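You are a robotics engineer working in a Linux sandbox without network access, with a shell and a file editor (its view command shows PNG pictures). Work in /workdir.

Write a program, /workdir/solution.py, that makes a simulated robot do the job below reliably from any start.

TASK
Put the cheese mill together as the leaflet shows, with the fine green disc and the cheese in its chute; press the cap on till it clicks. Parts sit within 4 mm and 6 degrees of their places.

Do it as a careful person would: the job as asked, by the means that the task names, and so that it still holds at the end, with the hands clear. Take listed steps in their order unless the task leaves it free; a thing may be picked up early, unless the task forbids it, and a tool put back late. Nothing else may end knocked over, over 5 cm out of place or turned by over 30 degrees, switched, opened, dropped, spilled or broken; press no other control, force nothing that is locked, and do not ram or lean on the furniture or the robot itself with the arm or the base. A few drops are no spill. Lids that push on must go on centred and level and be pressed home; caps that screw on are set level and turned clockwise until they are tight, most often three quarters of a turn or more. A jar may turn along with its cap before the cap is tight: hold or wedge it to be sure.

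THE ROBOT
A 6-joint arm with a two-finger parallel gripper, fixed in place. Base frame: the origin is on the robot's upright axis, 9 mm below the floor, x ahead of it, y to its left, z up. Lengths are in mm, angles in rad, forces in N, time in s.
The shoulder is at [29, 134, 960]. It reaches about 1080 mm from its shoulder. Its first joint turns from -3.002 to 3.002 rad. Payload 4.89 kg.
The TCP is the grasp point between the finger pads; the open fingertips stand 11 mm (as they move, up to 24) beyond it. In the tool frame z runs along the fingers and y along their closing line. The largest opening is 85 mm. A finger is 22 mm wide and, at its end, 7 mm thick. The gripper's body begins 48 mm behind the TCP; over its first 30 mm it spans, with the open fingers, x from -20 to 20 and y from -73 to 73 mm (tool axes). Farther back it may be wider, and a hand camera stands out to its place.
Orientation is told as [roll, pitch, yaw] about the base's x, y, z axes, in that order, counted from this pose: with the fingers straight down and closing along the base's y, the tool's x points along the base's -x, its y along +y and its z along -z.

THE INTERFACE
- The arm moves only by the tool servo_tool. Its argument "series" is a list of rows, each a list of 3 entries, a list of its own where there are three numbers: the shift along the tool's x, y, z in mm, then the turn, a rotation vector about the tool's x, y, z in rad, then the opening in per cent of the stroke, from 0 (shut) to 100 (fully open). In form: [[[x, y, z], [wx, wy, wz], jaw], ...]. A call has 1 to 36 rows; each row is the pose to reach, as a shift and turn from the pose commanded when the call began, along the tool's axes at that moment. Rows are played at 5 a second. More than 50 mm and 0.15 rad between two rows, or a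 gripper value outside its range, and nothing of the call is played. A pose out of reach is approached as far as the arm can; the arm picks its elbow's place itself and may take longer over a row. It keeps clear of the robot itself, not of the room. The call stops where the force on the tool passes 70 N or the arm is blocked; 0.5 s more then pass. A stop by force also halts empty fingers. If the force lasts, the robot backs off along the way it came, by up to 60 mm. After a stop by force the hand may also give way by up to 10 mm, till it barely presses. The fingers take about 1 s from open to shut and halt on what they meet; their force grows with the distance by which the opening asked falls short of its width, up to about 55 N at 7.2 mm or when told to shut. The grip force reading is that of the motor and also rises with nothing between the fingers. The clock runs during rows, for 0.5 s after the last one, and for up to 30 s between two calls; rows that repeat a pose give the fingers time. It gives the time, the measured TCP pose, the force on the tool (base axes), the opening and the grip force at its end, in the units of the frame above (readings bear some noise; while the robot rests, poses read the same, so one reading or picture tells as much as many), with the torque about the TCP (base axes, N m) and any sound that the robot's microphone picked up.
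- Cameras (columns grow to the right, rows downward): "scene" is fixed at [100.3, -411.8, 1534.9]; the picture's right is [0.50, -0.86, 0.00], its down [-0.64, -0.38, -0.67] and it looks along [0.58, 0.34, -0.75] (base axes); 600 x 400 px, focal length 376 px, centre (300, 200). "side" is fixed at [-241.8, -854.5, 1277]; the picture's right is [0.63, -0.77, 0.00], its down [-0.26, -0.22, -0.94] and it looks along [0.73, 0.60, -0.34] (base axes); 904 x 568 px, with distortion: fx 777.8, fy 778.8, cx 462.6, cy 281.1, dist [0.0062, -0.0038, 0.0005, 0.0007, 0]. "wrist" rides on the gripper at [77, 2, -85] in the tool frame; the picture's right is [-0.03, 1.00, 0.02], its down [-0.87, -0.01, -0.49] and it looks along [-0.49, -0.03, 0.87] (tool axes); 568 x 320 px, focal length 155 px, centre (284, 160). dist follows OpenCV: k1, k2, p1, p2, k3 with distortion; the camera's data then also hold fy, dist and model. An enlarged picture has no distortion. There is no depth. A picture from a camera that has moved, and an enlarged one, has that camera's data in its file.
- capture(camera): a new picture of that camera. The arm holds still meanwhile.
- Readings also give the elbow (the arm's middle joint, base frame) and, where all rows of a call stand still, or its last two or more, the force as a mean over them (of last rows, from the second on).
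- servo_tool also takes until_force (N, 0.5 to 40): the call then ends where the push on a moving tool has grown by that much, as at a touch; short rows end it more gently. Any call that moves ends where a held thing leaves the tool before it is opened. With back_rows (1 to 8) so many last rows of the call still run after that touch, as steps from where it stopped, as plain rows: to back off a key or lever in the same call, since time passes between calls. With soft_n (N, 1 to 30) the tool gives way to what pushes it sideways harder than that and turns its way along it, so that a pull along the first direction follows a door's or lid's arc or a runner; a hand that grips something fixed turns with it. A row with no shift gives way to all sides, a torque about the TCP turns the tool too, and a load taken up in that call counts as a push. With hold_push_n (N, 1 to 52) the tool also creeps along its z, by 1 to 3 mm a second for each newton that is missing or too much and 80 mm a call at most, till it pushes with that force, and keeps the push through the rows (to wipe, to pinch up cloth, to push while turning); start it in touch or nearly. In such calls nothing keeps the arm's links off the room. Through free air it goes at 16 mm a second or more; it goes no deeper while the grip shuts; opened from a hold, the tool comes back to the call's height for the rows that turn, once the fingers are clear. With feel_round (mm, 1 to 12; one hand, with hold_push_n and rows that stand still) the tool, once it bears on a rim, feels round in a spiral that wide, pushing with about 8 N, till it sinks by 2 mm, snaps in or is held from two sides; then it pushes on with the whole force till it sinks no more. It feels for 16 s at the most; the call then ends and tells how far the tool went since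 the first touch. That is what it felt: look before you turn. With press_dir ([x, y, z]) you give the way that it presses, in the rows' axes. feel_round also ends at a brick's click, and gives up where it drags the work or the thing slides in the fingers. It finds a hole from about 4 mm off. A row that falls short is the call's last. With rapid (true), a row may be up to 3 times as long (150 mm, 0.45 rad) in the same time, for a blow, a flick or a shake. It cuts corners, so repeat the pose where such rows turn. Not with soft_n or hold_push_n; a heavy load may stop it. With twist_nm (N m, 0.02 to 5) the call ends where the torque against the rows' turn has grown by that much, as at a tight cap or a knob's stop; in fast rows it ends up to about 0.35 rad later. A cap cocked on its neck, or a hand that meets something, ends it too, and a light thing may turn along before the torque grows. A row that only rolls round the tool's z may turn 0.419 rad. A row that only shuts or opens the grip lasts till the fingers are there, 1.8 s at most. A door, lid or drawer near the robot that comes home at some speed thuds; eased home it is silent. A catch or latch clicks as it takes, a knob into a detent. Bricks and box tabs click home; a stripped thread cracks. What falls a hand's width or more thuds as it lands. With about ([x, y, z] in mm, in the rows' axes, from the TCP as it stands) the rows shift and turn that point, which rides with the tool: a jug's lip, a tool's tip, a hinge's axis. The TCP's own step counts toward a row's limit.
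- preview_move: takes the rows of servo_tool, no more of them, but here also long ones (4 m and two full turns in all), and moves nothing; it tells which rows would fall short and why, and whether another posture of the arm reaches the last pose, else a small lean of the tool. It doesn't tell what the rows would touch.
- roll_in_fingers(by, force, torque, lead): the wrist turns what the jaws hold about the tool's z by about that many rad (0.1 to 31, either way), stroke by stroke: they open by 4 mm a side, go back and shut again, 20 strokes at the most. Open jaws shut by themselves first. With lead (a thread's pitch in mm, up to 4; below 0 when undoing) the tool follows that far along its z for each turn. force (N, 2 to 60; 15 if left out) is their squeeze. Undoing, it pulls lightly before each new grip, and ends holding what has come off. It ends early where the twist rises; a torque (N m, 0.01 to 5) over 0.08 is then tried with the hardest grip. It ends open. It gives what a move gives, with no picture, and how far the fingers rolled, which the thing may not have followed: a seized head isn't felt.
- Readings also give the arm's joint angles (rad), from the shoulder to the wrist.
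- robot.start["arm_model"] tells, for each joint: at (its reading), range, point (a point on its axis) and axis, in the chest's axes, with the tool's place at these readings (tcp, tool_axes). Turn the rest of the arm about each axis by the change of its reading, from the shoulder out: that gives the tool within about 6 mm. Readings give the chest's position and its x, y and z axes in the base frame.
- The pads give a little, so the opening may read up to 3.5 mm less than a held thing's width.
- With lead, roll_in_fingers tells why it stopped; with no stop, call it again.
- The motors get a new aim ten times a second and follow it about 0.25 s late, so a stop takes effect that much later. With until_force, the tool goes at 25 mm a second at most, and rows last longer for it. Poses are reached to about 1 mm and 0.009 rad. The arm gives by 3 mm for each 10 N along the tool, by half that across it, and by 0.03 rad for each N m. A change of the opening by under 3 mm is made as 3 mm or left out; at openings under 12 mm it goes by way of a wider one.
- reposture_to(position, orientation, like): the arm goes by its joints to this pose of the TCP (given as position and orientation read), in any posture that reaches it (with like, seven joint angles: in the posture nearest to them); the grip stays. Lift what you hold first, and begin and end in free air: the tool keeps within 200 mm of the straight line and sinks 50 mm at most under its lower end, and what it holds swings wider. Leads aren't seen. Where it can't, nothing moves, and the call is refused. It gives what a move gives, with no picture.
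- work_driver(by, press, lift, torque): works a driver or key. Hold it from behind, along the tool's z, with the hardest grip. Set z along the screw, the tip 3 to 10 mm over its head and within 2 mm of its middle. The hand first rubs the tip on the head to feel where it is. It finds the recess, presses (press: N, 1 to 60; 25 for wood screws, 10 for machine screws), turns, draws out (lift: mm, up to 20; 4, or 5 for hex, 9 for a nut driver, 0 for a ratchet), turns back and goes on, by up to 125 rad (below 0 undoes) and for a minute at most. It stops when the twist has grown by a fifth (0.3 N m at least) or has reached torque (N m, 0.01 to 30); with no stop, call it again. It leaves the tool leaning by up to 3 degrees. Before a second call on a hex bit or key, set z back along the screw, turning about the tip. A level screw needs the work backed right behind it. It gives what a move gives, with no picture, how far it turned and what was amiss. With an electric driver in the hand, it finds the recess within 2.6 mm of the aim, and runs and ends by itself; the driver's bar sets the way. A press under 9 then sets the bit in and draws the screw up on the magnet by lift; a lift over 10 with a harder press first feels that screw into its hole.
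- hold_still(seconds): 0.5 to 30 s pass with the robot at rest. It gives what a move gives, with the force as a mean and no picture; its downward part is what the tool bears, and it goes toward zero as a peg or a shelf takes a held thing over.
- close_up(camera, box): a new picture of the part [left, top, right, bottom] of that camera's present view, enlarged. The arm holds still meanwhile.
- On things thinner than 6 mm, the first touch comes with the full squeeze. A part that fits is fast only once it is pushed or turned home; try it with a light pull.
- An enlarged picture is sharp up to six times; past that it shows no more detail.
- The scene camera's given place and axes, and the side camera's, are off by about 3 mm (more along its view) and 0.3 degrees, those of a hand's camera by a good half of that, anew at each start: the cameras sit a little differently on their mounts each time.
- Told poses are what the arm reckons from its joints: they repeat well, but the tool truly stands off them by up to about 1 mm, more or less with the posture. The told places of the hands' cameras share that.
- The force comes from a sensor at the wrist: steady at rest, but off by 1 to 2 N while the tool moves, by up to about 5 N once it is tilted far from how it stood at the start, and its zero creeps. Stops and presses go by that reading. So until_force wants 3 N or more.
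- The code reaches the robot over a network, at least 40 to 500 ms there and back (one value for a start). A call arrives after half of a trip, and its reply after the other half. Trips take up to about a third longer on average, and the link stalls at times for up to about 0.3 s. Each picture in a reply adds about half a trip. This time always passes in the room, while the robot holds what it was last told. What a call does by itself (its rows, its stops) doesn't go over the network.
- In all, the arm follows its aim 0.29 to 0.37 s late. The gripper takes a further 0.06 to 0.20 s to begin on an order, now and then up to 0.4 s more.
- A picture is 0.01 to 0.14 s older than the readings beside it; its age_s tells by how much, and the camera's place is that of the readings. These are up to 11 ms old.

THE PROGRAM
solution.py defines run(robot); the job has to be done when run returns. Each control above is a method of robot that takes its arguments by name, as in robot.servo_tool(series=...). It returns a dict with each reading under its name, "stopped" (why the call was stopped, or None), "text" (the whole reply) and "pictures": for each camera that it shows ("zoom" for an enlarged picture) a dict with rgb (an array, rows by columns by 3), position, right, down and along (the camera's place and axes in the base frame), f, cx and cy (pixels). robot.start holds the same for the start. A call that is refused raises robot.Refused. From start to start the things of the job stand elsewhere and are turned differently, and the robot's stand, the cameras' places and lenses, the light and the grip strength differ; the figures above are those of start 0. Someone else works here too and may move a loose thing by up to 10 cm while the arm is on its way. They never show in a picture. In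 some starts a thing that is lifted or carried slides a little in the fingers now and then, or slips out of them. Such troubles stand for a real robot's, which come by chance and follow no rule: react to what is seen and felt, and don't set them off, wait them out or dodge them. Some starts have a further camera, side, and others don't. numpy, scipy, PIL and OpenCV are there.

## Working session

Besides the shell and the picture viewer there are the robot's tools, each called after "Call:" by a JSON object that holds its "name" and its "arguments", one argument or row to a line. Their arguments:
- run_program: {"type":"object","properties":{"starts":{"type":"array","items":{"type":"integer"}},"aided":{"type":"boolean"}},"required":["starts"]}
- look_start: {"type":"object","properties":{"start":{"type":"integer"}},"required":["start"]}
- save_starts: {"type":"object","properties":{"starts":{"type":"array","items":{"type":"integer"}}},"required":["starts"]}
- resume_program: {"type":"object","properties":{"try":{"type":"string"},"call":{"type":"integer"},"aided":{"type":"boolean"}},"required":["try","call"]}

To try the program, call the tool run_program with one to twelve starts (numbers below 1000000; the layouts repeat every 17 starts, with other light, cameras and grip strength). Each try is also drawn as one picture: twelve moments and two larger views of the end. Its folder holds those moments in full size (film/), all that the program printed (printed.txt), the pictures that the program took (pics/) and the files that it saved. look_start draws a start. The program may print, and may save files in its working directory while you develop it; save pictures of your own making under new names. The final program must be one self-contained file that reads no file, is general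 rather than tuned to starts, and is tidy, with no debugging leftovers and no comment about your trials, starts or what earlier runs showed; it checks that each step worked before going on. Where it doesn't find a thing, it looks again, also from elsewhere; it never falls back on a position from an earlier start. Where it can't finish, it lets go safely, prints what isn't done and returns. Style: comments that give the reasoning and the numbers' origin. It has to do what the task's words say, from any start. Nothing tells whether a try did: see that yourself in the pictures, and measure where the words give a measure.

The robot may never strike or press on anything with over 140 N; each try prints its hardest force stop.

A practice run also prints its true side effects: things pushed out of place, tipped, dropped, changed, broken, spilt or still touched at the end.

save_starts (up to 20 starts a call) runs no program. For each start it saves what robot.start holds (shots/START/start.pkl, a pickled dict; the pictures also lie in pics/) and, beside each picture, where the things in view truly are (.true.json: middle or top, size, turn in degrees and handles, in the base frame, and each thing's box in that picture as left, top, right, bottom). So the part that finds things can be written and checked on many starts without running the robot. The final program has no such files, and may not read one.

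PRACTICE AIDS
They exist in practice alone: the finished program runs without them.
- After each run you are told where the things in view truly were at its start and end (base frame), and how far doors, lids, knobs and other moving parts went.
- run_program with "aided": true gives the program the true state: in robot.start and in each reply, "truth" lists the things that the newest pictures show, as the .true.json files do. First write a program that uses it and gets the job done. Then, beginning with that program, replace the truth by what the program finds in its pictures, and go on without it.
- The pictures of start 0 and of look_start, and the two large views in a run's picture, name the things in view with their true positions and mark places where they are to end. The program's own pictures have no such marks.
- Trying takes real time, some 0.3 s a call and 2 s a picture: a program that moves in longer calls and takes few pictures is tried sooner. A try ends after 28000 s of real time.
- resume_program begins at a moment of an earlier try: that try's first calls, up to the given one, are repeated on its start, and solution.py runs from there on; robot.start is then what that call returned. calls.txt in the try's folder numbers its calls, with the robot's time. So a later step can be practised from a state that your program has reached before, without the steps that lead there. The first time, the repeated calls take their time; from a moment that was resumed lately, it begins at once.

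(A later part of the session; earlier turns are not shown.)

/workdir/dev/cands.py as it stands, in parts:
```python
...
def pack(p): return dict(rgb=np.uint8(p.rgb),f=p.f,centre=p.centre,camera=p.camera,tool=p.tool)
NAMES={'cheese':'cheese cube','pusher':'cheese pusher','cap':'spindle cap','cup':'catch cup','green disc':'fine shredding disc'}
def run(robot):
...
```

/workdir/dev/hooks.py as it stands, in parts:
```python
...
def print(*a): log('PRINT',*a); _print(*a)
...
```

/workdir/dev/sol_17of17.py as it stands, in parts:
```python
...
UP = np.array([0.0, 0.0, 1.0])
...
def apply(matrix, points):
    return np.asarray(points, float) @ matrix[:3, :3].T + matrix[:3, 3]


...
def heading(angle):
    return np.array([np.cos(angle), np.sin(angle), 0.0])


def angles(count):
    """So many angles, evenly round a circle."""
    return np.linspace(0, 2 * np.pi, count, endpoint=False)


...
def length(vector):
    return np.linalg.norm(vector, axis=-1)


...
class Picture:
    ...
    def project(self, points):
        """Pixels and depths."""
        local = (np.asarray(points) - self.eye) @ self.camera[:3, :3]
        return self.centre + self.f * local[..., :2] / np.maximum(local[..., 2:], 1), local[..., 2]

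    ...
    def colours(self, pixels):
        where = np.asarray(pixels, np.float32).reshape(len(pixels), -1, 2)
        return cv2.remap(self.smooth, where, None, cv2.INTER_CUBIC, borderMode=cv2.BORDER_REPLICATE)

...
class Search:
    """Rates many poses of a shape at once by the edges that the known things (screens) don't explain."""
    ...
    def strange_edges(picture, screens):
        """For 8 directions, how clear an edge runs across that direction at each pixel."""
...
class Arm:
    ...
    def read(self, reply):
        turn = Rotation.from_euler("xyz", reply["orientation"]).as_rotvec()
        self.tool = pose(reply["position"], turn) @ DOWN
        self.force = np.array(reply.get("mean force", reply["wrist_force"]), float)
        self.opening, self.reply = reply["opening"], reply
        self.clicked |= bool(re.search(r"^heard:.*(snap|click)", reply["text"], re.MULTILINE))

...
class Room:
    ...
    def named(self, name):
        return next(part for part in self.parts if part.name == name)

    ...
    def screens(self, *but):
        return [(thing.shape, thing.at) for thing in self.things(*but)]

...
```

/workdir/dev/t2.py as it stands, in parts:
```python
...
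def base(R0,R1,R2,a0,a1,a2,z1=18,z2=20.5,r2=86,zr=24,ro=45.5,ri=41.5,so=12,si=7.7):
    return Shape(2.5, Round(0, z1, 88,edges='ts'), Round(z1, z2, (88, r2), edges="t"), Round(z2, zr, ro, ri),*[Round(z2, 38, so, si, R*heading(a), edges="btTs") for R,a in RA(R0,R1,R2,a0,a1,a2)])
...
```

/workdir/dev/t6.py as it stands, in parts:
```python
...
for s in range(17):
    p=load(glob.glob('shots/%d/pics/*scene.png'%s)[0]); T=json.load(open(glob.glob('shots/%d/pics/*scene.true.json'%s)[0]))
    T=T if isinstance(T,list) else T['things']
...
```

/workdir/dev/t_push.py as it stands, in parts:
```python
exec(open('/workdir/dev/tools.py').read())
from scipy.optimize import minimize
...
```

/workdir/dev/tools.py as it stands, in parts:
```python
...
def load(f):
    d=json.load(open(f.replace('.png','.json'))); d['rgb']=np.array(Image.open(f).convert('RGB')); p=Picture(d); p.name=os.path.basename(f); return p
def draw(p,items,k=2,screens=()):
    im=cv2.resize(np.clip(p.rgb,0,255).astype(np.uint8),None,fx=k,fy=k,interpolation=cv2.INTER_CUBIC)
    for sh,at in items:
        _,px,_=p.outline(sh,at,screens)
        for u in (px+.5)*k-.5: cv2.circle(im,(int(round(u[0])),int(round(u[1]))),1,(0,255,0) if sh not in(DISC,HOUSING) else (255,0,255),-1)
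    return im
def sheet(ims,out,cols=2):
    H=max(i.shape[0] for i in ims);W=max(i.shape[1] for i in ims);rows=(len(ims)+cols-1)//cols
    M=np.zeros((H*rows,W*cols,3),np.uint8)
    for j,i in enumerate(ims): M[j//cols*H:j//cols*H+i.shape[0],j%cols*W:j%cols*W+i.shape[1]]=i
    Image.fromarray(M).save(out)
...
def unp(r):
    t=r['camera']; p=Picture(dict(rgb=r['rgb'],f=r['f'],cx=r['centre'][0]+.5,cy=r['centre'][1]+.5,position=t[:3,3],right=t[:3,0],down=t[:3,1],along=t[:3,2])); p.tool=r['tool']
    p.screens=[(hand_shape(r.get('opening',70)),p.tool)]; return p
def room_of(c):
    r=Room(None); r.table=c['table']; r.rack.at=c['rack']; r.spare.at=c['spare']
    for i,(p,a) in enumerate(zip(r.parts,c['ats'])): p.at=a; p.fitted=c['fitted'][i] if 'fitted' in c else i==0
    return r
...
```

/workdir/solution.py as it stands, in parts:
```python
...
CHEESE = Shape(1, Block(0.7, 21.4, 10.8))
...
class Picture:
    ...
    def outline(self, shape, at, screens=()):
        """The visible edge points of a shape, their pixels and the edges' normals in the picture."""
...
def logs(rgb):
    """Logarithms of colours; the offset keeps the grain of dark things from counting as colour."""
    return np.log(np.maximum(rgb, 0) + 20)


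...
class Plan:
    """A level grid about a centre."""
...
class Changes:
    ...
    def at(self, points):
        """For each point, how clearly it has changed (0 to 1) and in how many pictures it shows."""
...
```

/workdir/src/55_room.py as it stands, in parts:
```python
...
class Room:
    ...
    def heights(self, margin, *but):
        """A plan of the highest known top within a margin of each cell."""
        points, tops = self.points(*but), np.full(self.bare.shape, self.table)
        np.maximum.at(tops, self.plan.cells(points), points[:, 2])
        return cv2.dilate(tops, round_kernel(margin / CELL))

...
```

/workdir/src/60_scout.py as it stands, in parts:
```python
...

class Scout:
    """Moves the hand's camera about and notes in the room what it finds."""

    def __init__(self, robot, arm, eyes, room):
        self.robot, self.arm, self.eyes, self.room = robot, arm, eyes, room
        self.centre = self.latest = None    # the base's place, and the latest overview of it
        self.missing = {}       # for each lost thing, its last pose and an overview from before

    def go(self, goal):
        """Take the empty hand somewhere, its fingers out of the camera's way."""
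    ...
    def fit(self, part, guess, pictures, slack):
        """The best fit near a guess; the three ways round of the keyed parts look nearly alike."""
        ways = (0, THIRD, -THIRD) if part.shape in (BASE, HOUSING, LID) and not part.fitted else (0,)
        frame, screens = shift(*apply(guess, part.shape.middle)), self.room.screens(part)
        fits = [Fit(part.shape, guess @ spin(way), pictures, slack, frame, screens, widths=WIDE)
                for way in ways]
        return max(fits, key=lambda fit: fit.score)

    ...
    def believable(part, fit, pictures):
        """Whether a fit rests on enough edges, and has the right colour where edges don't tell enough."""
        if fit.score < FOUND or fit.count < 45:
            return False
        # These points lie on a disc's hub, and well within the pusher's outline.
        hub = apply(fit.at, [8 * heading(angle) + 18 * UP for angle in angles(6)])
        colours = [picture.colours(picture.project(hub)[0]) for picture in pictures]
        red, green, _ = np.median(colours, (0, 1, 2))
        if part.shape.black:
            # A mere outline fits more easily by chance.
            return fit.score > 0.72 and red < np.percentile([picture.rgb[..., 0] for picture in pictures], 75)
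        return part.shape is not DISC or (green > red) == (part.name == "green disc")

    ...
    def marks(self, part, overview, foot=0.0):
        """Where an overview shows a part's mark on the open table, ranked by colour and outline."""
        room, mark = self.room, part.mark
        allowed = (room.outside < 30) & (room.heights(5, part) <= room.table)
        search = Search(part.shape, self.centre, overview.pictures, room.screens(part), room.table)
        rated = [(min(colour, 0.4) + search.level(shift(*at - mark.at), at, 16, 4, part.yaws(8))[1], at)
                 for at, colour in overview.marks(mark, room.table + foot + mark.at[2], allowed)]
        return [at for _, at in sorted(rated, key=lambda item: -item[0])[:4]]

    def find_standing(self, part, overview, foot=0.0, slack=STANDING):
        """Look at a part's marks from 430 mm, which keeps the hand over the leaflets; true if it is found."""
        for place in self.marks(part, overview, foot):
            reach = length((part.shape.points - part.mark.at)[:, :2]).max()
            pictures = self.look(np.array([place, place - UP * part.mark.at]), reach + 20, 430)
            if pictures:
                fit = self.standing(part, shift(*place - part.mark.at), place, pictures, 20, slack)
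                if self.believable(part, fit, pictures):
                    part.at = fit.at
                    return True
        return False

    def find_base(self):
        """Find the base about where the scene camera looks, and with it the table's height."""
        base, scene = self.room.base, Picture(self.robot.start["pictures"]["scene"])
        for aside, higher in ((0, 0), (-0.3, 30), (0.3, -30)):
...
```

```bash
cd /workdir; cat > /tmp/a.py <<'E'
exec(open('/workdir/dev/tools.py').read())
ims=[]
for d in sorted(glob.glob('/workdir/runs/024_*')):
    c=pickle.load(open(d+'/cands.pkl','rb')); r=room_of(c)
    for x in c['c']:
        part=r.named(x['name']); err=length(apply(x['at'],part.shape.middle)-x['true']) if x['true'] is not None else -1
        if (x['name']=='cheese' and x['score']>.62) or (x['name']=='cap' and x['ok'] and (err>6 or d[-3:] in('104','113','115'))):
            p=unp(x['pic']); u=p.project(apply(x['at'],part.shape.middle))[0].astype(int)
            im=np.uint8(p.rgb); im2=draw(p,[(part.shape,x['at'])],k=2)
            h=45
            a=cv2.getRectSubPix(im,(2*h,2*h),(float(u[0]),float(u[1]))); a=cv2.resize(a,None,fx=2,fy=2,interpolation=cv2.INTER_CUBIC)
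            cv2.putText(a,'%s %.2f %s'%(d[-3:],x['score'],'T' if err<6 else 'F'),(2,14),0,.5,(0,0,255),1)
            ims.append(a)
sheet(ims,'/tmp/s.png',7)
E
python3 /tmp/a.py; cat runs/024_start109/printed.txt
```

```text
(no output)
```

View /tmp/s.png

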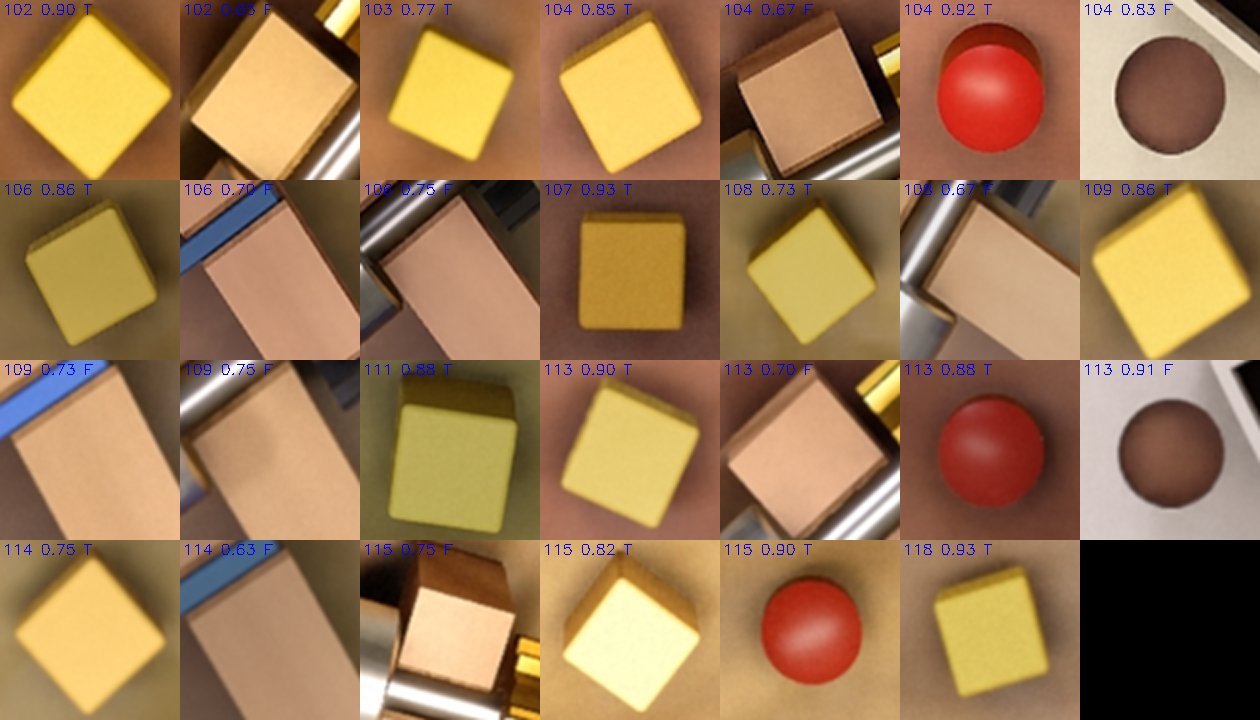

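```bash
cd /workdir; cat src/35_spot.py src/50_eyes.py; ls runs/024_start109
```

```text
# ----------------------------------------------------------------------------------------------
# Overviews: colour and change propose places, and the edges in a close-up then decide
# ----------------------------------------------------------------------------------------------

CELL = 2.5          # mm per cell of a plan; the smallest part is 22 mm wide
PLAN_REACH = 650    # how far a plan goes from its centre: about as far as the overview shows

# What marks each colour, from the logarithms of red, green and blue. Only differences between a
# place and its surroundings are used, so the light's strength and cast drop out.
COLOURS = {
    "dark": lambda r, g, b: -np.maximum(r, g),
    "white": lambda r, g, b: (g + b) / 2,
    "teal": lambda r, g, b: (g + b) / 2 - r,
    "green": lambda r, g, b: g - (r + b) / 2,
    "yellow": lambda r, g, b: g + np.minimum(g - b - 0.5, 0) + 2 * np.minimum(g - r + 0.25, 0),
    "red": lambda r, g, b: r - g,
}


class Mark:
    """What gives a standing part away from above: a ring of one colour about its point at."""

    def __init__(self, colour, inner, outer, at):
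        self.colour, self.inner, self.outer, self.at = COLOURS[colour], inner, outer, np.array(at, float)


def ring_mean(values, inner, outer, eighth=None):
    """The mean over a ring about each cell, or over one eighth of that ring."""
    steps = CELL * np.arange(-int(outer / CELL), int(outer / CELL) + 1)
    x, y = np.meshgrid(steps, steps)
    ring = (np.hypot(x, y) >= inner) & (np.hypot(x, y) <= outer)
    if eighth is not None:
        ring &= abs(wrap(np.arctan2(y, x) - eighth * np.pi / 4)) < np.pi / 8
    return cv2.filter2D(np.float32(values), -1, ring.astype(np.float32) / ring.sum())


def logs(rgb):
    """Logarithms of colours; the offset keeps the grain of dark things from counting as colour."""
    return np.log(np.maximum(rgb, 0) + 20)


def tint(rgb):
    return logs(rgb) - logs(rgb).mean(-1, keepdims=True)


def distance_to(cells):
    return ndimage.distance_transform_edt(~cells, CELL)


class Plan:
    """A level grid about a centre."""

    def __init__(self, centre):
        self.corner = centre[:2] - PLAN_REACH
        self.axes = [ticks(c - PLAN_REACH, c + PLAN_REACH, CELL + 1e-6) for c in centre[:2]]

    def places(self, z):
        return grid(*self.axes, [z])[:, :, 0]

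    def cells(self, points):
        index = np.clip(np.rint((points[..., :2] - self.corner) / CELL), 0, len(self.axes[0]) - 1)
        return index[..., 0].astype(int), index[..., 1].astype(int)


class Overview:
    """Wide pictures from high above, read on a plan: so they are true to scale at one height."""

    def __init__(self, pictures, plan):
        self.pictures, self.plan = pictures, plan

    def plans(self, z):
        """For each picture, the colours at height z and where it shows them."""
        places = self.plan.places(z)
        for picture in self.pictures:
            seen = picture.shows(places.reshape(-1, 3)).reshape(places.shape[:2])
            yield picture.colours(picture.project(places)[0]), seen

    def bare(self, base):
        """Where the table is bare: its tint is nearer to that round the base than to the base's grey."""
        out = length(self.plan.places(base[2, 3]) - base[:3, 3])
        bare = np.zeros(out.shape, bool)
        for rgb, seen in self.plans(base[2, 3]):
            tints, rings = tint(rgb), [seen & (abs(out - radius) < 10) for radius in (130, 75)]
            if all(ring.sum() > 500 for ring in rings):
                wood, grey = (np.median(tints[ring], 0) for ring in rings)
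                bare |= seen & (1.3 * length(tints - wood) < length(tints - grey))
        # Specks of wrong tint are smoothed away, and only the piece round the base is table.
        pieces = ndimage.label(ring_mean(bare, 0, 10) > 0.7)[0]
        return pieces == 1 + np.bincount(pieces[out < 200], minlength=2)[1:].argmax()

    def marks(self, mark, z, allowed):
        """The places at height z where a mark stands out, and by how much, the clearest first."""
        total, weight = 0, 0.3
        for rgb, seen in self.plans(z):
            marked = mark.colour(*logs(rgb).transpose(2, 0, 1))
            # The directions in which it stands out least count: a bar or a rim stands out in the others.
            steps = [ring_mean(marked, mark.inner, mark.outer, k if mark.inner else None)
                     - ring_mean(marked, mark.outer + 6, mark.outer + 15, k) for k in range(8)]
            shown = ring_mean(seen, 0, mark.outer + 15) ** 4
            total, weight = total + shown * np.sort(steps, 0)[:4 if mark.inner else 2].mean(0), weight + shown
        response, places = allowed * total / weight, self.plan.places(z)
        for _ in range(12):
            if response.max() < 0.02:
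                return
            place = places[np.unravel_index(response.argmax(), response.shape)]
            yield place, response.max()
            response[length(places - place) < mark.outer + 15] = 0


class Changes:
    """What differs between two overviews that were taken from the same poses."""

    def __init__(self, earlier, later, screens, floor):
        self.plan, self.floor, self.views = later.plan, floor, []
        for old, new in zip(earlier.pictures, later.pictures):
            corners = np.float32([new.size * corner for corner in np.ndindex(2, 2)])
            there = np.float32(old.project(np.array([new.on_level(corner, floor) for corner in corners]))[0])
            was = cv2.warpPerspective(old.smooth, cv2.getPerspectiveTransform(there, corners),
                                      new.size.tolist(), borderMode=cv2.BORDER_REPLICATE)
            # With this offset, the grain is about 0.02 in dark and bright places alike.
            was, now = np.log(was + 70), np.log(new.smooth + 70)
            now -= np.median(now - was, (0, 1))
            # The arm comes back to within a pixel, so any colour from the neighbouring pixels passes.
            near = np.ones((3, 3))
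            step = np.maximum(now - cv2.dilate(was, near), cv2.erode(was, near) - now).max(2)
            clear = np.clip(cv2.blur(np.maximum(step, 0), (3, 3)) / 0.04 - 0.5, 0, 1)
            depths = ndimage.minimum_filter(new.depths(screens, floor - 30), 2)
            self.views.append((new, cv2.dilate(clear, np.ones((5, 5))), depths))

    def at(self, points):
        """For each point, how clearly it has changed (0 to 1) and in how many pictures it shows."""
        total, shown = np.zeros((2, len(points)))
        for picture, clear, depths in self.views:
            pixels, depth = picture.project(points)
            seen = (pixels > 3).all(1) & (pixels < picture.size - 4).all(1)
            u, v = (pixels.T * seen + 0.5).astype(int)
            seen &= depth < depths[u // 4, v // 4] + 3
            total, shown = total + seen * clear[v, u], shown + seen
        return total / np.maximum(shown, 1), shown

    def share(self, points):
        """How much has changed of what shows of the points."""
        changed, shown = self.at(points)
        return changed @ shown / max(shown.sum(), 1)

    def clusters(self, ceiling):
        """The changed points under a ceiling, which is a plan, grouped by nearness."""
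        points = np.vstack([self.plan.places(z)[::2, ::2][ceiling[::2, ::2] > z]
                            for z in np.arange(self.floor + 3, ceiling.max(), 6)])
        points = points[self.at(points)[0] > 0.6]
        plan, cells = np.zeros(ceiling.shape, bool), self.plan.cells(points)
        plan[cells] = True
        labels = ndimage.label(ndimage.binary_dilation(plan, iterations=3))[0][cells]
        return [points[labels == label] for label in np.flatnonzero(np.bincount(labels) > 20)]


# ----------------------------------------------------------------------------------------------
# The hand's camera
# ----------------------------------------------------------------------------------------------

class Eyes:
    """Takes enlarged pictures; correction is how the camera truly sits, counted from its told place."""

    def __init__(self, robot, arm):
        self.robot, self.arm = robot, arm
        self.whole = Picture(robot.start["pictures"]["wrist"])
        self.bracket = inv(arm.tool) @ self.whole.told
        self.correction = np.eye(4)

    def zoom(self, box):
        picture = Picture(self.robot.close_up(camera="wrist", box=[int(v) for v in box])["pictures"]["zoom"])
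        picture.camera = picture.told @ self.correction
        picture.tool = picture.told @ inv(self.bracket)
        picture.screens = [(hand_shape(round(self.arm.opening)), picture.tool)]
        return picture

    def snap(self, points, margin):
        """An enlarged picture that holds the points with a margin in mm."""
        self.whole.camera = self.arm.tool @ self.bracket @ self.correction
        pixels, depth = self.whole.project(np.atleast_2d(points))
        size, pad = self.whole.size, margin * self.whole.f / np.maximum(depth, 30)[:, None]
        low, high = np.clip((pixels - pad).min(0), 0, size), np.clip((pixels + pad).max(0), 0, size)
        half = size / 2 * np.clip(((high - low) / size).max(), 1 / 6, 1)
        middle = np.clip((low + high) / 2, half, size - half)
        return self.zoom([*(middle - half), *(middle + half)])

    def view(self, point, yaw, distance, lean, squint=0.0):
        """The tool's pose that shows a point from a distance, clear of the fingers and squint to one side."""
        tool = spin(yaw) @ pitch(-lean) @ DOWN
        seen = self.bracket[:3, 3] + apply(roll(squint) @ pitch(-0.14), distance * UP)
        return shift(*(point - apply(tool, seen))) @ tool


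calls.txt
cands.pkl
film
film.png
pics
printed.txt
solution.py
```

```bash
cd /workdir; cat src/70_job.py
```

```text
# ----------------------------------------------------------------------------------------------
# The job
# ----------------------------------------------------------------------------------------------

# Where a part is tried next when it bears on a rim: rings about as far apart as the fits are loose.
PECKS = [radius * heading(2.4 * k) for radius, count in ((0, 1), (0.9, 5), (1.8, 8)) for k in range(count)]


class Job:
    """Takes the parts to their seats; hold is the held part's pose in the tool's frame."""

    def __init__(self, robot):
        self.arm = Arm(robot)
        self.eyes, self.room = Eyes(robot, self.arm), Room(self.arm)
        self.scout = Scout(robot, self.arm, self.eyes, self.room)
        self.held = self.grip = self.hold = None

    def lose(self, part, why):
        """End this try at a part whose pose is no longer sure; the next one looks for it first."""
        self.scout.miss(part)
        raise Setback(f"the {part.name} {why}")

    def carry(self, *goals, **options):
        """Move with the held part, and make sure that it is still there."""
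        done = self.arm.move(*goals, **options)
        self.check_held()
        return done

    def check_held(self):
        # The pads give by up to 3.5 mm; empty fingers go on to the opening asked.
        empty = self.arm.opening < max(self.grip.width - 3.5, self.arm.jaw + 0.15)
        if empty or self.arm.let_slip():
            part = self.held
            self.let_go()
            self.lose(part, "is not in the fingers")

    def withdraw(self):
        """Draw the fingers off a part along their own line, then rise."""
        back = self.arm.tool @ shift(z=-30)
        self.arm.move(back, shift(z=30) @ back @ shift(z=-20), steps=(8, 20))

    def plan(self, part):
        """Choose grip and target: the seat if one grip can get there, else a better pose on the table."""
        room = self.room
        seat = shift(z=part.drop) @ room.seat(part)
        choice = room.choose(part, part.at, [seat])
        if not choice and part.shape is CRANK:
            # A crank can't stand on the table: it goes on any way round and is then taken anew.
            choice = room.choose(part, part.at, [seat @ spin(k * np.pi / 2) for k in (1, 2, 3)])
        if choice:
            return (*choice, True)
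        for rest in [*part.rests, pose(turn=turn_of(part.at))]:
            targets = room.set_downs(part, rest, part.middle)
            choice = room.choose(part, part.at, targets)
            if choice:
                useful = [at for at in targets if room.choose(part, part.handiest(at), [seat])]
                return (*(useful and room.choose(part, part.at, useful) or choice), False)
        raise GiveUp(f"the hand can't get at the {part.name} as it lies")

    def pick(self, part, grip):
        """Come up to a part by sight and by feel, grip it and lift it."""
        arm, room = self.arm, self.room
        tool = part.at @ grip.tool
        # The hand waits with its tips 12 mm short of the part, and higher than the cup is tall.
        back = max(36 - apply(inv(tool), part.points)[:, 2].min(),
                   24 + (room.table + 62 - tool[2, 3]) / -tool[2, 2])
        self.scout.go(tool @ shift(z=-back))
        arm.jaw = grip.opening
        # It looks again half way down, for someone may have moved the part by then.
        for left in (min(back, 28), 0):
            fit = self.scout.fit(part, part.at, [self.eyes.snap(part.points, 10)], STANDING)
            if fit.score < STILL_THERE:
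                room.shunned.append((tool, 20))
                self.withdraw()
                self.lose(part, "is not where it was")
            if length(turn_of(inv(part.at) @ fit.at)) > 1:
                part.at = fit.at
                self.withdraw()
                raise Setback(f"the {part.name} is turned otherwise than it seemed")
            part.at, tool = fit.at, fit.at @ grip.tool
            goal = tool @ shift(z=-left)
            arm.move(goal @ shift(z=-5), goal, steps=(4, 4 if left else 1.5), until_force=6)
            if length((arm.tool - goal)[:3, 3]) > 3:
                room.shunned.append((arm.tool, 80))
                self.withdraw()
                self.lose(part, "could not be reached")
        if arm.reply["stopped"]:
            arm.move(shift(z=1) @ arm.tool)
        else:
            arm.settle(tool, (0, 0, 15))
        self.held, self.grip, self.hold = part, grip, inv(arm.tool) @ part.at
        self.shut(part, grip)
        self.check_held()
        if not self.carry(shift(z=35) @ arm.tool, steps=[5], until_force=12):
            self.let_go()
            self.lose(part, "is caught on something")

    def shut(self, part, grip):
        """Grip fully, but the cheese with under 7 N: the force grows by 7.6 N for each mm asked."""
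        if part.shape is not CHEESE:
            self.arm.set_jaw(0)
            return
        asked = grip.width - 0.7
        for _ in range(4):
            self.arm.set_jaw(asked)
            if self.arm.reply["finger_force"] > 3:
                return
            # The fingers make no change under 3 mm, so they open before they shut further.
            self.arm.set_jaw(asked + 4)
            asked -= 0.4
        self.arm.set_jaw(asked)

    def let_go(self):
        """Take the load off the held part, so that it doesn't jump, then open and withdraw."""
        arm = self.arm
        if arm.force[2] > 4:
            arm.move(shift(z=0.3 * (arm.force[2] - 2)) @ arm.tool)      # the arm gives 0.3 mm per N
        self.held.at = arm.tool @ self.hold
        self.held = None
        arm.set_jaw(self.grip.opening)
        self.withdraw()

    def measure_hold(self):
        """See how the part sits in the fingers. Between the pads it can slide and swing."""
        part = self.held
        picture = self.eyes.snap(apply(self.arm.tool @ self.hold, part.shape.points), 10)
        at, pads = picture.tool @ self.hold, picture.tool @ shift(z=14)
        firm = Fit(part.shape, at, [picture], (0.6, 0.6, 0.2, 0.01, 0.01, 0.02), pads)
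        guesses = np.array([pads @ pose((x, 0, z), (0, swing, 0)) @ inv(pads) @ at for x, z, swing in
                            grid(ticks(-8, 8, 1), ticks(-6, 14, 1), ticks(-0.3, 0.3, 0.025)).reshape(-1, 3)])
        guess = guesses[Search(part.shape, pads[:3, 3], [picture], [], 0).rate(guesses, 0.7).argmax()]
        slid = max((Fit(part.shape, start, [picture], (3, 0.6, 3, 0.015, 0.08, 0.05), pads, widths=WIDE)
                    for start in (at, guess)), key=lambda fit: fit.score)
        # One picture tells little about the distance, so a slide is believed only if it fits clearly better.
        fit = slid if slid.score > firm.score + 0.05 else firm
        self.hold = inv(picture.tool) @ fit.at
        return fit.score > STILL_THERE

    def measure_mill(self):
        """See where the parts fitted so far stand now, from the very pose in which the next goes on."""
        room = self.room
        fitted = [part for part in room.parts if part.fitted]
        mill = joined([(part.shape, inv(room.base.at) @ part.at) for part in fitted if part.guide != "lid"])
        for span in (0, 120):
            picture = self.eyes.snap(apply(room.base.at, mill.points), 5 + span)
            # What sits in the chute has too much play to go by.
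            screens = [(part.shape, part.at) for part in fitted if part.guide == "lid"]
            screens.append((self.held.shape, picture.tool @ self.hold))
            guess = room.base.at
            if span:
                search = Search(mill, guess[:3, 3], [picture], screens, room.table)
                guess = search.level(guess, guess[:3, 3], span, 3, ticks(-0.5, 0.5, 0.05))[0]
            fit = Fit(mill, guess, [picture], (3, 3, 0.2, 0, 0, 0.03), screens=screens, widths=WIDE[1:])
            if fit.score > STILL_THERE:
                moved = fit.at @ inv(room.base.at)
                for part in fitted:
                    part.at = moved @ part.at
                return True
        return False

    def travel(self, target):
        """Carry the held part to a pose, over whatever is in the way."""
        route = self.room.route(target @ inv(self.hold), self.grip.width, self.held, self.hold)
        arrived = self.room.follow(route, self.grip.width, 22)
        self.check_held()
        if not arrived:
            raise Setback(f"the {self.held.name} met something on its way")

    def insert(self, part, turn):
        """Lower the held part onto its seat; false if it bears on something above that."""
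        arm, room = self.arm, self.room

        def over(height, aside=np.zeros(3)):
            return shift(*aside + height * UP) @ room.seat(part) @ turn

        def height():
            return (arm.tool @ self.hold)[2, 3] - room.seat(part)[2, 3]

        def sink():
            # A stop comes 0.3 s late, so it goes at 5 mm/s where it is likely to touch.
            now, end = height(), part.drop or -3
            stages = ((part.entry - 5, 1), (end + 16, 3), (end, 1))
            stages = [(z, step) for z, step in stages if end <= z < now]
            stages = [(z, step) for z, step in stages if z <= stages[0][0]]
            self.carry(*[shift(z=z - now) @ arm.tool for z, _ in stages],
                       steps=[step for _, step in stages], until_force=5)
            return height() < part.drop + (5 if part.shape is CAP else 2)

        # If the part has slid or the mill has moved, the hand shifts and then measures again.
        for _ in range(4):
            if length((arm.tool @ self.hold - over(part.entry + 15))[:3, 3]) > 8:
                self.travel(over(part.entry + 15))
            if not (self.measure_hold() and self.measure_mill()):
                return False
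            if apart(arm.tool @ self.hold, over(0)) < 8:
                break
        self.carry(over(part.entry + 12) @ inv(self.hold))
        start = part.entry + 3
        for aside in PECKS:
            self.carry(over(start, aside) @ inv(self.hold), steps=[5])
            arm.settle(over(start, aside) @ inv(self.hold), self.hold[:3, 3])
            if sink():
                return True
            if part.shape in (LEG, SPINDLE):
                # These have only 0.4 mm of play, less than the arm's steps; their holes don't give way.
                arm.play([np.eye(4)] * 2, hold_push_n=8, feel_round=3, press_dir=(-arm.tool[2, :3]).tolist())
                self.check_held()
                if height() < 2 or sink():
                    return True
                break
            start = height() + 3
            self.carry(shift(z=3) @ arm.tool)
        self.carry(shift(z=part.entry + 15 - height()) @ arm.tool, steps=[4], until_force=15)
        return False

    def set_down(self, target):
        """Lower the held part to a pose on the table till it touches, and let it go."""
        self.travel(shift(z=20) @ target)
        self.measure_hold()
        tool = target @ inv(self.hold)
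        self.carry(*[shift(z=z) @ tool for z in (18, 6, -5)], steps=(4, 4, 1), until_force=4)
        self.let_go()

    def put_aside(self):
        """Put the held part on the table, turned as nearly as it can rest to how it is held."""
        room, part, at = self.room, self.held, self.arm.tool @ self.hold
        rests = [rest @ turn for rest in part.rests for turn in part.turns]
        nearest, points = max(rests, key=lambda rest: rest[2, :3] @ at[2, :3]), room.points(part)

        def effort(target):
            cost = room.cost(target @ inv(self.hold), self.grip.opening, points)
            return min(cost, 99) + length(turn_of(inv(at) @ target))

        self.set_down(min(room.set_downs(part, nearest, at[:3, 3]), key=effort))

    def press_cap(self, cap):
        """Press the cap with the shut fingertips till it clicks; push fits take up to 49 N."""
        arm, room = self.arm, self.room
        top = apply(cap.at, (0, 0, 17)) + tip_length(0) * UP
        points = room.points(cap, room.named("spindle"))
        tool = min((upright(top, yaw) @ DOWN for yaw in angles(12)), key=lambda at: room.cost(at, 0, points))
        self.scout.go(shift(z=40) @ tool)
        arm.set_jaw(0)
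        arm.move(shift(z=5) @ tool, steps=[4], until_force=6)
        arm.settle(shift(z=5) @ tool, (0, 0, tip_length(0)))
        arm.move(shift(z=-15) @ arm.tool, steps=[1], until_force=5)
        for force in (20, 35, 52):
            arm.play([np.eye(4)] * 10, hold_push_n=force)
            if arm.clicked:     # a loose cap has already clicked when it was set on
                break
        self.withdraw()
        self.check_seat(cap)
        if not arm.clicked:
            raise Setback("no click was heard from the cap")

    def check_seat(self, part):
        """Look whether a part sits on its seat: from two sides, but steeply enough to see down the chute."""
        seat = self.room.seat(part)
        points = np.vstack([part.points, apply(seat, part.shape.points)])
        pictures = sum((self.scout.look(points, 15, 270, side, 0.2) for side in (-1.3, 1.3)), [])
        part.fitted = True
        fit = self.scout.fit(part, seat, pictures, (2, 2, 2, 0.03, 0.03, 0.06))
        if fit.score < STILL_THERE or not self.room.seated(part, fit.at):
            self.lose(part, "does not sit on its seat")
        part.at = fit.at

    def place(self, part):
        """Take a part to its seat; one that lies awkwardly is only put down in a better pose."""
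        grip, part.at, target, seating = self.plan(part)
        turn = spin(yaw_of(inv(self.room.seat(part)) @ target))
        self.pick(part, grip)
        self.measure_hold()
        self.arm.clicked = False
        if not seating:
            self.set_down(target)
            self.lose(part, "was put down to be taken anew")
        # Bearing on a rim can swing a part in the fingers; a second go measures that.
        if not (self.insert(part, turn) or self.insert(part, turn)):
            self.put_aside()
            self.lose(part, "would not go on")
        self.let_go()
        self.check_seat(part)

    def fit(self, part):
        """One try at a step of the leaflet, from whatever state the last try has left."""
        if self.held:
            self.put_aside()
        self.scout.review()
        if part.at is None:
            raise GiveUp(f"the {part.name} was not found again")
        if not part.fitted:
            self.place(part)
        if part.shape is CAP:
            self.press_cap(part)

    def assemble(self):
        persist(self.scout.survey)
        for part in self.room.parts[1:]:
            persist(self.fit, part)

    def stand_clear(self):
        """Put down what is held, on the table or else straight below, and lift the hand."""
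        arm = self.arm
        with contextlib.suppress(Setback):
            if self.held:
                self.put_aside()
        if self.held:
            arm.move(shift(z=self.room.table - arm.tool[2, 3]) @ arm.tool, steps=2, until_force=4)
            self.let_go()
        arm.move(shift(z=max(self.room.table + 400 - arm.tool[2, 3], 0)) @ arm.tool, until_force=10)


def persist(step, *arguments):
    """Try a step till it works; turning a fallen part over can take four of the tries."""
    for _ in range(10):
        try:
            return step(*arguments)
        except Setback as setback:
            print(f"Setback: {setback}.")
    raise GiveUp("a step has failed ten times")


def run(robot):
    job = Job(robot)
    try:
        job.assemble()
        print("The cheese mill is put together, and its cap has clicked.")
    except Exception as reason:     # whatever has ended the job, the hand still has to let go safely
        unfitted = ", ".join(part.name for part in job.room.parts[1:] if not part.fitted) or "none"
        print(f"Not finished: {reason!r}. Not fitted: {unfitted}. The cap is not known to be pressed home.")
    with contextlib.suppress(robot.Refused):
        job.stand_clear()
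```

```bash
cd /workdir; cat > /tmp/a.py <<'E'
exec(open('/workdir/dev/tools.py').read())
def crowding(p,part,at,screens):
    px,dep=p.project(apply(at,part.shape.points)); s=p.f/dep.mean()
    m=np.zeros(p.rgb.shape[:2],np.uint8); cv2.fillConvexPoly(m,cv2.convexHull(np.int32(px)),1)
    out=ndimage.distance_transform_edt(m==0)/s
    e=np.max(Search.strange_edges(p,screens),0)
    return (e[(out>2)&(out<10)]>.5).mean()
for d in sorted(glob.glob('/workdir/runs/024_*')):
    c=pickle.load(open(d+'/cands.pkl','rb')); r=room_of(c)
    for x in c['c']:
        part=r.named(x['name']); err=length(apply(x['at'],part.shape.middle)-x['true']) if x['true'] is not None else -1
        if x['score']>.6:
            p=unp(x['pic'])
            hub = apply(x['at'], [8 * heading(angle) + 18 * UP for angle in angles(6)])
            col=np.median(p.colours(p.project(hub)[0]),(0,1)); R_,G,B=col
            print(d[-3:],x['name'],x['rank'],'%.2f'%x['score'],'T' if err<6 else 'F','crowd %.3f'%crowding(p,part,x['at'],r.screens(part)),col.round(),'hue %.2f'%((G-B)/(R_-B)), 'r/g %.2f'%(R_/G))
E
python3 /tmp/a.py | sort -k2,2 -k5,5 -s
```

```text
104 cap 3 0.83 F crowd 0.004 [115.  74.  59.] hue 0.27 r/g 1.56
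113 cap 3 0.91 F crowd 0.013 [96. 60. 48.] hue 0.26 r/g 1.60
102 cap 0 0.88 T crowd 0.051 [180.  47.  41.] hue 0.04 r/g 3.86
103 cap 0 0.91 T crowd 0.084 [210.  61.  11.] hue 0.25 r/g 3.46
104 cap 0 0.92 T crowd 0.045 [210.  39.  25.] hue 0.07 r/g 5.40
106 cap 0 0.91 T crowd 0.105 [178.  23.  14.] hue 0.05 r/g 7.84
107 cap 0 0.84 T crowd 0.029 [157.  30.  22.] hue 0.06 r/g 5.18
108 cap 0 0.88 T crowd 0.107 [225.  51.  29.] hue 0.11 r/g 4.40
109 cap 0 0.84 T crowd 0.083 [165.  43.  13.] hue 0.20 r/g 3.84
111 cap 0 0.90 T crowd 0.061 [130.  36.  16.] hue 0.17 r/g 3.67
113 cap 0 0.88 T crowd 0.080 [140.  36.  25.] hue 0.09 r/g 3.89
114 cap 0 0.88 T crowd 0.134 [178.  39.  13.] hue 0.16 r/g 4.55
115 cap 0 0.90 T crowd 0.057 [180.  56.  31.] hue 0.17 r/g 3.22
118 cap 0 0.87 T crowd 0.033 [152.  34.  40.] hue -0.05 r/g 4.44
102 cheese 1 0.65 F crowd 0.370 [252. 202. 128.] hue 0.60 r/g 1.25
104 cheese 1 0.67 F crowd 0.375 [199. 149. 106.] hue 0.46 r/g 1.34
106 cheese 1 0.70 F crowd 0.143 [198. 147. 116.] hue 0.38 r/g 1.35
106 cheese 2 0.75 F crowd 0.241 [191. 142. 113.] hue 0.38 r/g 1.34
108 cheese 2 0.67 F crowd 0.319 [203. 165. 129.] hue 0.48 r/g 1.23
109 cheese 2 0.73 F crowd 0.138 [224. 175. 128.] hue 0.49 r/g 1.28
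109 cheese 3 0.75 F crowd 0.313 [219. 172. 128.] hue 0.48 r/g 1.27
113 cheese 3 0.70 F crowd 0.361 [228. 177. 139.] hue 0.43 r/g 1.29
114 cheese 1 0.63 F crowd 0.152 [178. 138. 107.] hue 0.44 r/g 1.29
115 cheese 0 0.75 F crowd 0.433 [254. 212. 163.] hue 0.54 r/g 1.20
102 cheese 0 0.90 T crowd 0.035 [253. 221.  97.] hue 0.79 r/g 1.15
103 cheese 0 0.77 T crowd 0.039 [255. 221.  93.] hue 0.79 r/g 1.15
104 cheese 0 0.85 T crowd 0.041 [254. 217. 111.] hue 0.74 r/g 1.17
106 cheese 0 0.86 T crowd 0.182 [183. 155.  71.] hue 0.75 r/g 1.18
107 cheese 0 0.93 T crowd 0.049 [185. 137.  48.] hue 0.65 r/g 1.34
108 cheese 0 0.73 T crowd 0.209 [210. 186.  97.] hue 0.79 r/g 1.13
109 cheese 0 0.86 T crowd 0.060 [249. 215. 108.] hue 0.76 r/g 1.16
111 cheese 0 0.88 T crowd 0.032 [187. 171.  87.] hue 0.84 r/g 1.09
113 cheese 0 0.90 T crowd 0.105 [231. 204. 115.] hue 0.77 r/g 1.13
114 cheese 0 0.75 T crowd 0.148 [252. 209. 121.] hue 0.67 r/g 1.21
115 cheese 1 0.82 T crowd 0.051 [255. 253. 201.] hue 0.97 r/g 1.01
118 cheese 0 0.93 T crowd 0.104 [220. 195.  94.] hue 0.80 r/g 1.13
102 cup 0 0.80 T crowd 0.002 [226. 196. 172.] hue 0.45 r/g 1.15
103 cup 0 0.79 T crowd 0.026 [208. 188. 163.] hue 0.57 r/g 1.10
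104 cup 0 0.83 T crowd 0.000 [216. 197. 174.] hue 0.54 r/g 1.10
106 cup 0 0.83 T crowd 0.017 [195. 170. 152.] hue 0.41 r/g 1.15
107 cup 0 0.84 T crowd 0.000 [193. 173. 163.] hue 0.33 r/g 1.12
108 cup 0 0.79 T crowd 0.049 [208. 197. 190.] hue 0.38 r/g 1.06
111 cup 0 0.86 T crowd 0.015 [168. 156. 135.] hue 0.65 r/g 1.07
113 cup 0 0.79 T crowd 0.049 [212. 195. 185.] hue 0.36 r/g 1.09
114 cup 0 0.78 T crowd 0.001 [193. 181. 160.] hue 0.64 r/g 1.07
115 cup 0 0.75 T crowd 0.014 [226. 210. 192.] hue 0.53 r/g 1.08
118 cup 0 0.79 T crowd 0.004 [168. 158. 144.] hue 0.60 r/g 1.06
102 pusher 1 0.61 F crowd 0.205 [146. 121.  87.] hue 0.58 r/g 1.21
104 pusher 3 0.61 F crowd 0.211 [124.  92.  70.] hue 0.40 r/g 1.36
106 pusher 2 0.62 F crowd 0.177 [82. 66. 47.] hue 0.56 r/g 1.23
107 pusher 2 0.67 F crowd 0.188 [85. 59. 49.] hue 0.27 r/g 1.44
108 pusher 1 0.66 F crowd 0.274 [124.  95.  77.] hue 0.39 r/g 1.31
108 pusher 3 0.61 F crowd 0.302 [101.  90.  76.] hue 0.56 r/g 1.12
111 pusher 1 0.61 F crowd 0.189 [76. 70. 56.] hue 0.68 r/g 1.09
102 pusher 0 0.85 T crowd 0.121 [97. 81. 73.] hue 0.34 r/g 1.20
103 pusher 0 0.89 T crowd 0.124 [96. 88. 77.] hue 0.57 r/g 1.09
104 pusher 0 0.87 T crowd 0.074 [63. 59. 50.] hue 0.71 r/g 1.07
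106 pusher 0 0.92 T crowd 0.212 [55. 49. 46.] hue 0.27 r/g 1.14
107 pusher 0 0.90 T crowd 0.040 [79. 70. 72.] hue -0.15 r/g 1.13
108 pusher 0 0.91 T crowd 0.151 [130. 120. 119.] hue 0.09 r/g 1.08
109 pusher 0 0.84 T crowd 0.033 [64. 58. 58.] hue -0.08 r/g 1.10
111 pusher 0 0.88 T crowd 0.063 [80. 77. 73.] hue 0.52 r/g 1.04
113 pusher 0 0.87 T crowd 0.095 [91. 85. 83.] hue 0.30 r/g 1.07
114 pusher 0 0.89 T crowd 0.099 [56. 52. 47.] hue 0.57 r/g 1.08
115 pusher 0 0.91 T crowd 0.126 [120. 110.  98.] hue 0.53 r/g 1.09
118 pusher 0 0.86 T crowd 0.053 [58. 53. 46.] hue 0.54 r/g 1.10
```

```bash
cd /workdir; ls shots | tr '\n' ' '; ls shots/0 shots/0/pics; cat > /tmp/b.py <<'E'
exec(open('/workdir/dev/tools.py').read())
rows={}
for f in sorted(glob.glob('/workdir/shots/*/pics/*.true.json')):
    T=json.load(open(f)); T=T if isinstance(T,list) else T.get('things',T)
    im=np.array(Image.open(f.replace('.true.json','.png')).convert('RGB')).astype(float)
    for t in T:
        if t['name'] in('cheese cube','spindle cap') and t.get('box'):
            l,tp,r,b=t['box']; w=r-l;h=b-tp
            if w<6: continue
            x=int((l+r)/2); y=int(tp+h*.4)
            R_,G,B=np.median(im[max(y-1,0):y+2,max(x-1,0):x+2],(0,1))
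            rows.setdefault((t['name'],f.split('_')[-1][:5]),[]).append((round((G-B)/(R_-B+1e-6),2) if 'cheese' in t['name'] else round(R_/G,2),f.split('/')[3],(int(R_),int(G),int(B))))
for k,v in rows.items():
    v.sort(); print(k,len(v),[float(a[0]) for a in v]); print('   ',v[:4])
E
python3 /tmp/b.py
```

```text
0 1 10 11 12 13 14 15 16 2 271828 3 333331 4 430077 5 512399 6 650003 7 734567 8 812345 9 900001 shots/0:
pics
start.pkl

shots/0/pics:
000_scene.json
000_scene.png
000_scene.true.json
000_side.json
000_side.png
000_side.true.json
000_wrist.json
000_wrist.png
000_wrist.true.json
('cheese cube', 'scene') 25 [0.66, 0.67, 0.68, 0.7, 0.71, 0.72, 0.72, 0.72, 0.73, 0.73, 0.77, 0.79, 0.8, 0.81, 0.81, 0.84, 0.89, 0.9, 0.92, 0.92, 0.93, 0.93, 0.96, 0.99, 1.05]
    [(np.float64(0.66), '3', (227, 174, 69)), (np.float64(0.67), '15', (251, 196, 82)), (np.float64(0.68), '16', (215, 165, 58)), (np.float64(0.7), '12', (188, 156, 80))]
('spindle cap', 'scene') 25 [1.7, 1.83, 2.05, 2.08, 2.12, 2.2, 2.21, 2.21, 2.22, 2.23, 2.24, 2.32, 2.38, 2.4, 2.43, 2.45, 2.49, 2.54, 2.55, 2.55, 2.62, 2.68, 2.94, 2.94, 3.79]
    [(np.float64(1.7), '13', (255, 150, 113)), (np.float64(1.83), '14', (252, 138, 117)), (np.float64(2.05), '512399', (180, 88, 77)), (np.float64(2.08), '650003', (181, 87, 66))]
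('cheese cube', 'side.') 25 [0.59, 0.63, 0.65, 0.66, 0.66, 0.66, 0.67, 0.68, 0.7, 0.7, 0.7, 0.71, 0.72, 0.72, 0.74, 0.75, 0.75, 0.78, 0.8, 0.8, 0.8, 0.8, 0.84, 0.88, 0.92]
    [(np.float64(0.59), '15', (178, 116, 26)), (np.float64(0.63), '8', (208, 157, 71)), (np.float64(0.65), '271828', (179, 132, 46)), (np.float64(0.66), '14', (152, 105, 13))]
('spindle cap', 'side.') 24 [1.64, 1.67, 1.71, 1.73, 1.75, 2.01, 2.01, 2.05, 2.05, 2.08, 2.15, 2.15, 2.22, 2.37, 2.4, 2.45, 2.45, 2.46, 2.83, 2.96, 3.23, 3.26, 3.56, 3.62]
    [(np.float64(1.64), '734567', (190, 116, 89)), (np.float64(1.67), '9', (180, 108, 99)), (np.float64(1.71), '1', (255, 149, 148)), (np.float64(1.73), '12', (254, 147, 128))]
('cheese cube', 'wrist') 22 [0.54, 0.57, 0.65, 0.66, 0.68, 0.7, 0.71, 0.71, 0.73, 0.73, 0.73, 0.74, 0.75, 0.76, 0.8, 0.81, 0.82, 0.86, 0.87, 0.88, 0.92, 0.96]
    [(np.float64(0.54), '6', (124, 79, 26)), (np.float64(0.57), '0', (122, 76, 14)), (np.float64(0.65), '13', (123, 81, 4)), (np.float64(0.66), '11', (118, 80, 5))]
('spindle cap', 'wrist') 21 [1.9, 2.0, 2.07, 2.14, 2.28, 2.32, 2.33, 2.38, 2.39, 2.44, 2.55, 2.58, 2.61, 2.68, 2.73, 2.83, 3.07, 3.29, 3.32, 3.42, 4.3]
    [(np.float64(1.9), '4', (171, 90, 98)), (np.float64(2.0), '430077', (108, 54, 18)), (np.float64(2.07), '3', (151, 73, 39)), (np.float64(2.14), '8', (171, 80, 65))]
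```

```bash
cd /workdir; grep -n "def heights" -A14 src/55_room.py; cat > /tmp/e.py <<'E'
exec(open('/workdir/dev/ed.py').read())
f='/workdir/src/60_scout.py'
s=open(f).read()
def rep(a,b):
    global s
    assert s.count(a)==1,a
    s=s.replace(a,b)
rep('''class Scout:
''','''def colour_at(at, pictures):
    """A part's colour, from points that lie on a disc's hub and well within a small part's outline."""
    hub = apply(at, [8 * heading(angle) + 18 * UP for angle in angles(6)])
    return np.median([picture.colours(picture.project(hub)[0]) for picture in pictures], (0, 1, 2))


class Scout:
''')
rep('''        # These points lie on a disc's hub, and well within the pusher's outline.
        hub = apply(fit.at, [8 * heading(angle) + 18 * UP for angle in angles(6)])
        colours = [picture.colours(picture.project(hub)[0]) for picture in pictures]
        red, green, _ = np.median(colours, (0, 1, 2))
''','''        red, green, _ = colour_at(fit.at, pictures)
''')
rep('''        allowed = (room.outside < 30) & (room.heights(5, part) <= room.table)
''','''        # The margin round known things closes the lid's hole, which has the outline of the cap.
        allowed = (room.outside < 30) & (room.heights(12, part) <= room.table)
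''')
rep('''        for place in self.marks(part, overview, foot):
            reach = length((part.shape.points - part.mark.at)[:, :2]).max()
''','''        reach, found = length((part.shape.points - part.mark.at)[:, :2]).max(), {}
        for place in self.marks(part, overview, foot):
''')
rep('''                if self.believable(part, fit, pictures):
                    part.at = fit.at
                    return True
        return False
''','''                if self.believable(part, fit, pictures):
                    found[fit] = fit.score + part.mark.colour(*logs(colour_at(fit.at, pictures)))
                    part.at = max(found, key=found.get).at
                    # A wooden block can pass for the cheese, so all its marks vie in edges and colour.
                    if part.shape is not CHEESE:
                        break
        return bool(found)
''')
open(f,'w').write(s)
E
python3 /tmp/e.py; dev/build.sh; awk 'length>110' solution.py; grep -n -i "truth\|pickle\|open(" solution.py
cat > /tmp/a.py <<'E'
exec(open('/workdir/dev/tools.py').read())
for d in sorted(glob.glob('/workdir/runs/024_*')):
    c=pickle.load(open(d+'/cands.pkl','rb')); r=room_of(c); o=[]
    r.plan=Plan(r.base.at[:3,3]); lid=r.named('lid')
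    for x in c['c']:
        part=r.named(x['name']); err=length(apply(x['at'],part.shape.middle)-x['true'])
        if x['score']>.6 and x['name']=='cheese':
            p=unp(x['pic']); o.append('%s %.2f'%('T' if err<6 else 'F',x['score']+part.mark.colour(*logs(colour_at(x['at'],[p])))))
    print(d[-3:],o)
E
python3 /tmp/a.py; cat runs/024_start109/calls.txt | awk '{print $0}' | cut -c1-100 | grep -c close_up;  for s in 102 103 108; do grep -c close_up runs/024_start$s/calls.txt; done
```

```text
34:    def heights(self, margin, *but):
35-        """A plan of the highest known top within a margin of each cell."""
36-        points, tops = self.points(*but), np.full(self.bare.shape, self.table)
37-        np.maximum.at(tops, self.plan.cells(points), points[:, 2])
38-        return cv2.dilate(tops, round_kernel(margin / CELL))
39-
40-    def chart(self, overview):
41-        """Note how far each place lies outside the open table, and how far inside the walls' bounds."""
42-        self.plan, self.bare = overview.plan, self.bare | overview.bare(self.base.at)
43-        # Gaps as small as the loose parts, under 150 mm, count as open table.
44-        far = distance_to(self.bare | (self.heights(10) > self.table)) > 75
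45-        self.outside = distance_to(distance_to(far) > 75)
46-        # Outside it, something may rise as steeply and as high as the leaflet.
47-        self.unknown_tops = self.table + np.minimum(1.5 * self.outside, 270)
48-        # Walls are straight, so none cuts the hull round the table and the robot's own place. Tall things
102 ['T 6.39', 'F 5.96']
103 ['T 6.25']
104 ['T 6.32', 'F 5.56']
106 ['T 6.02', 'F 5.49', 'F 5.52']
107 ['T 5.96']
108 ['T 6.06', 'F 5.60']
109 ['T 6.32', 'F 5.77', 'F 5.77']
111 ['T 6.13']
113 ['T 6.31', 'F 5.70']
114 ['T 6.17', 'F 5.42']
115 ['F 5.94', 'T 6.14']
118 ['T 6.30']
61
44
44
44
```

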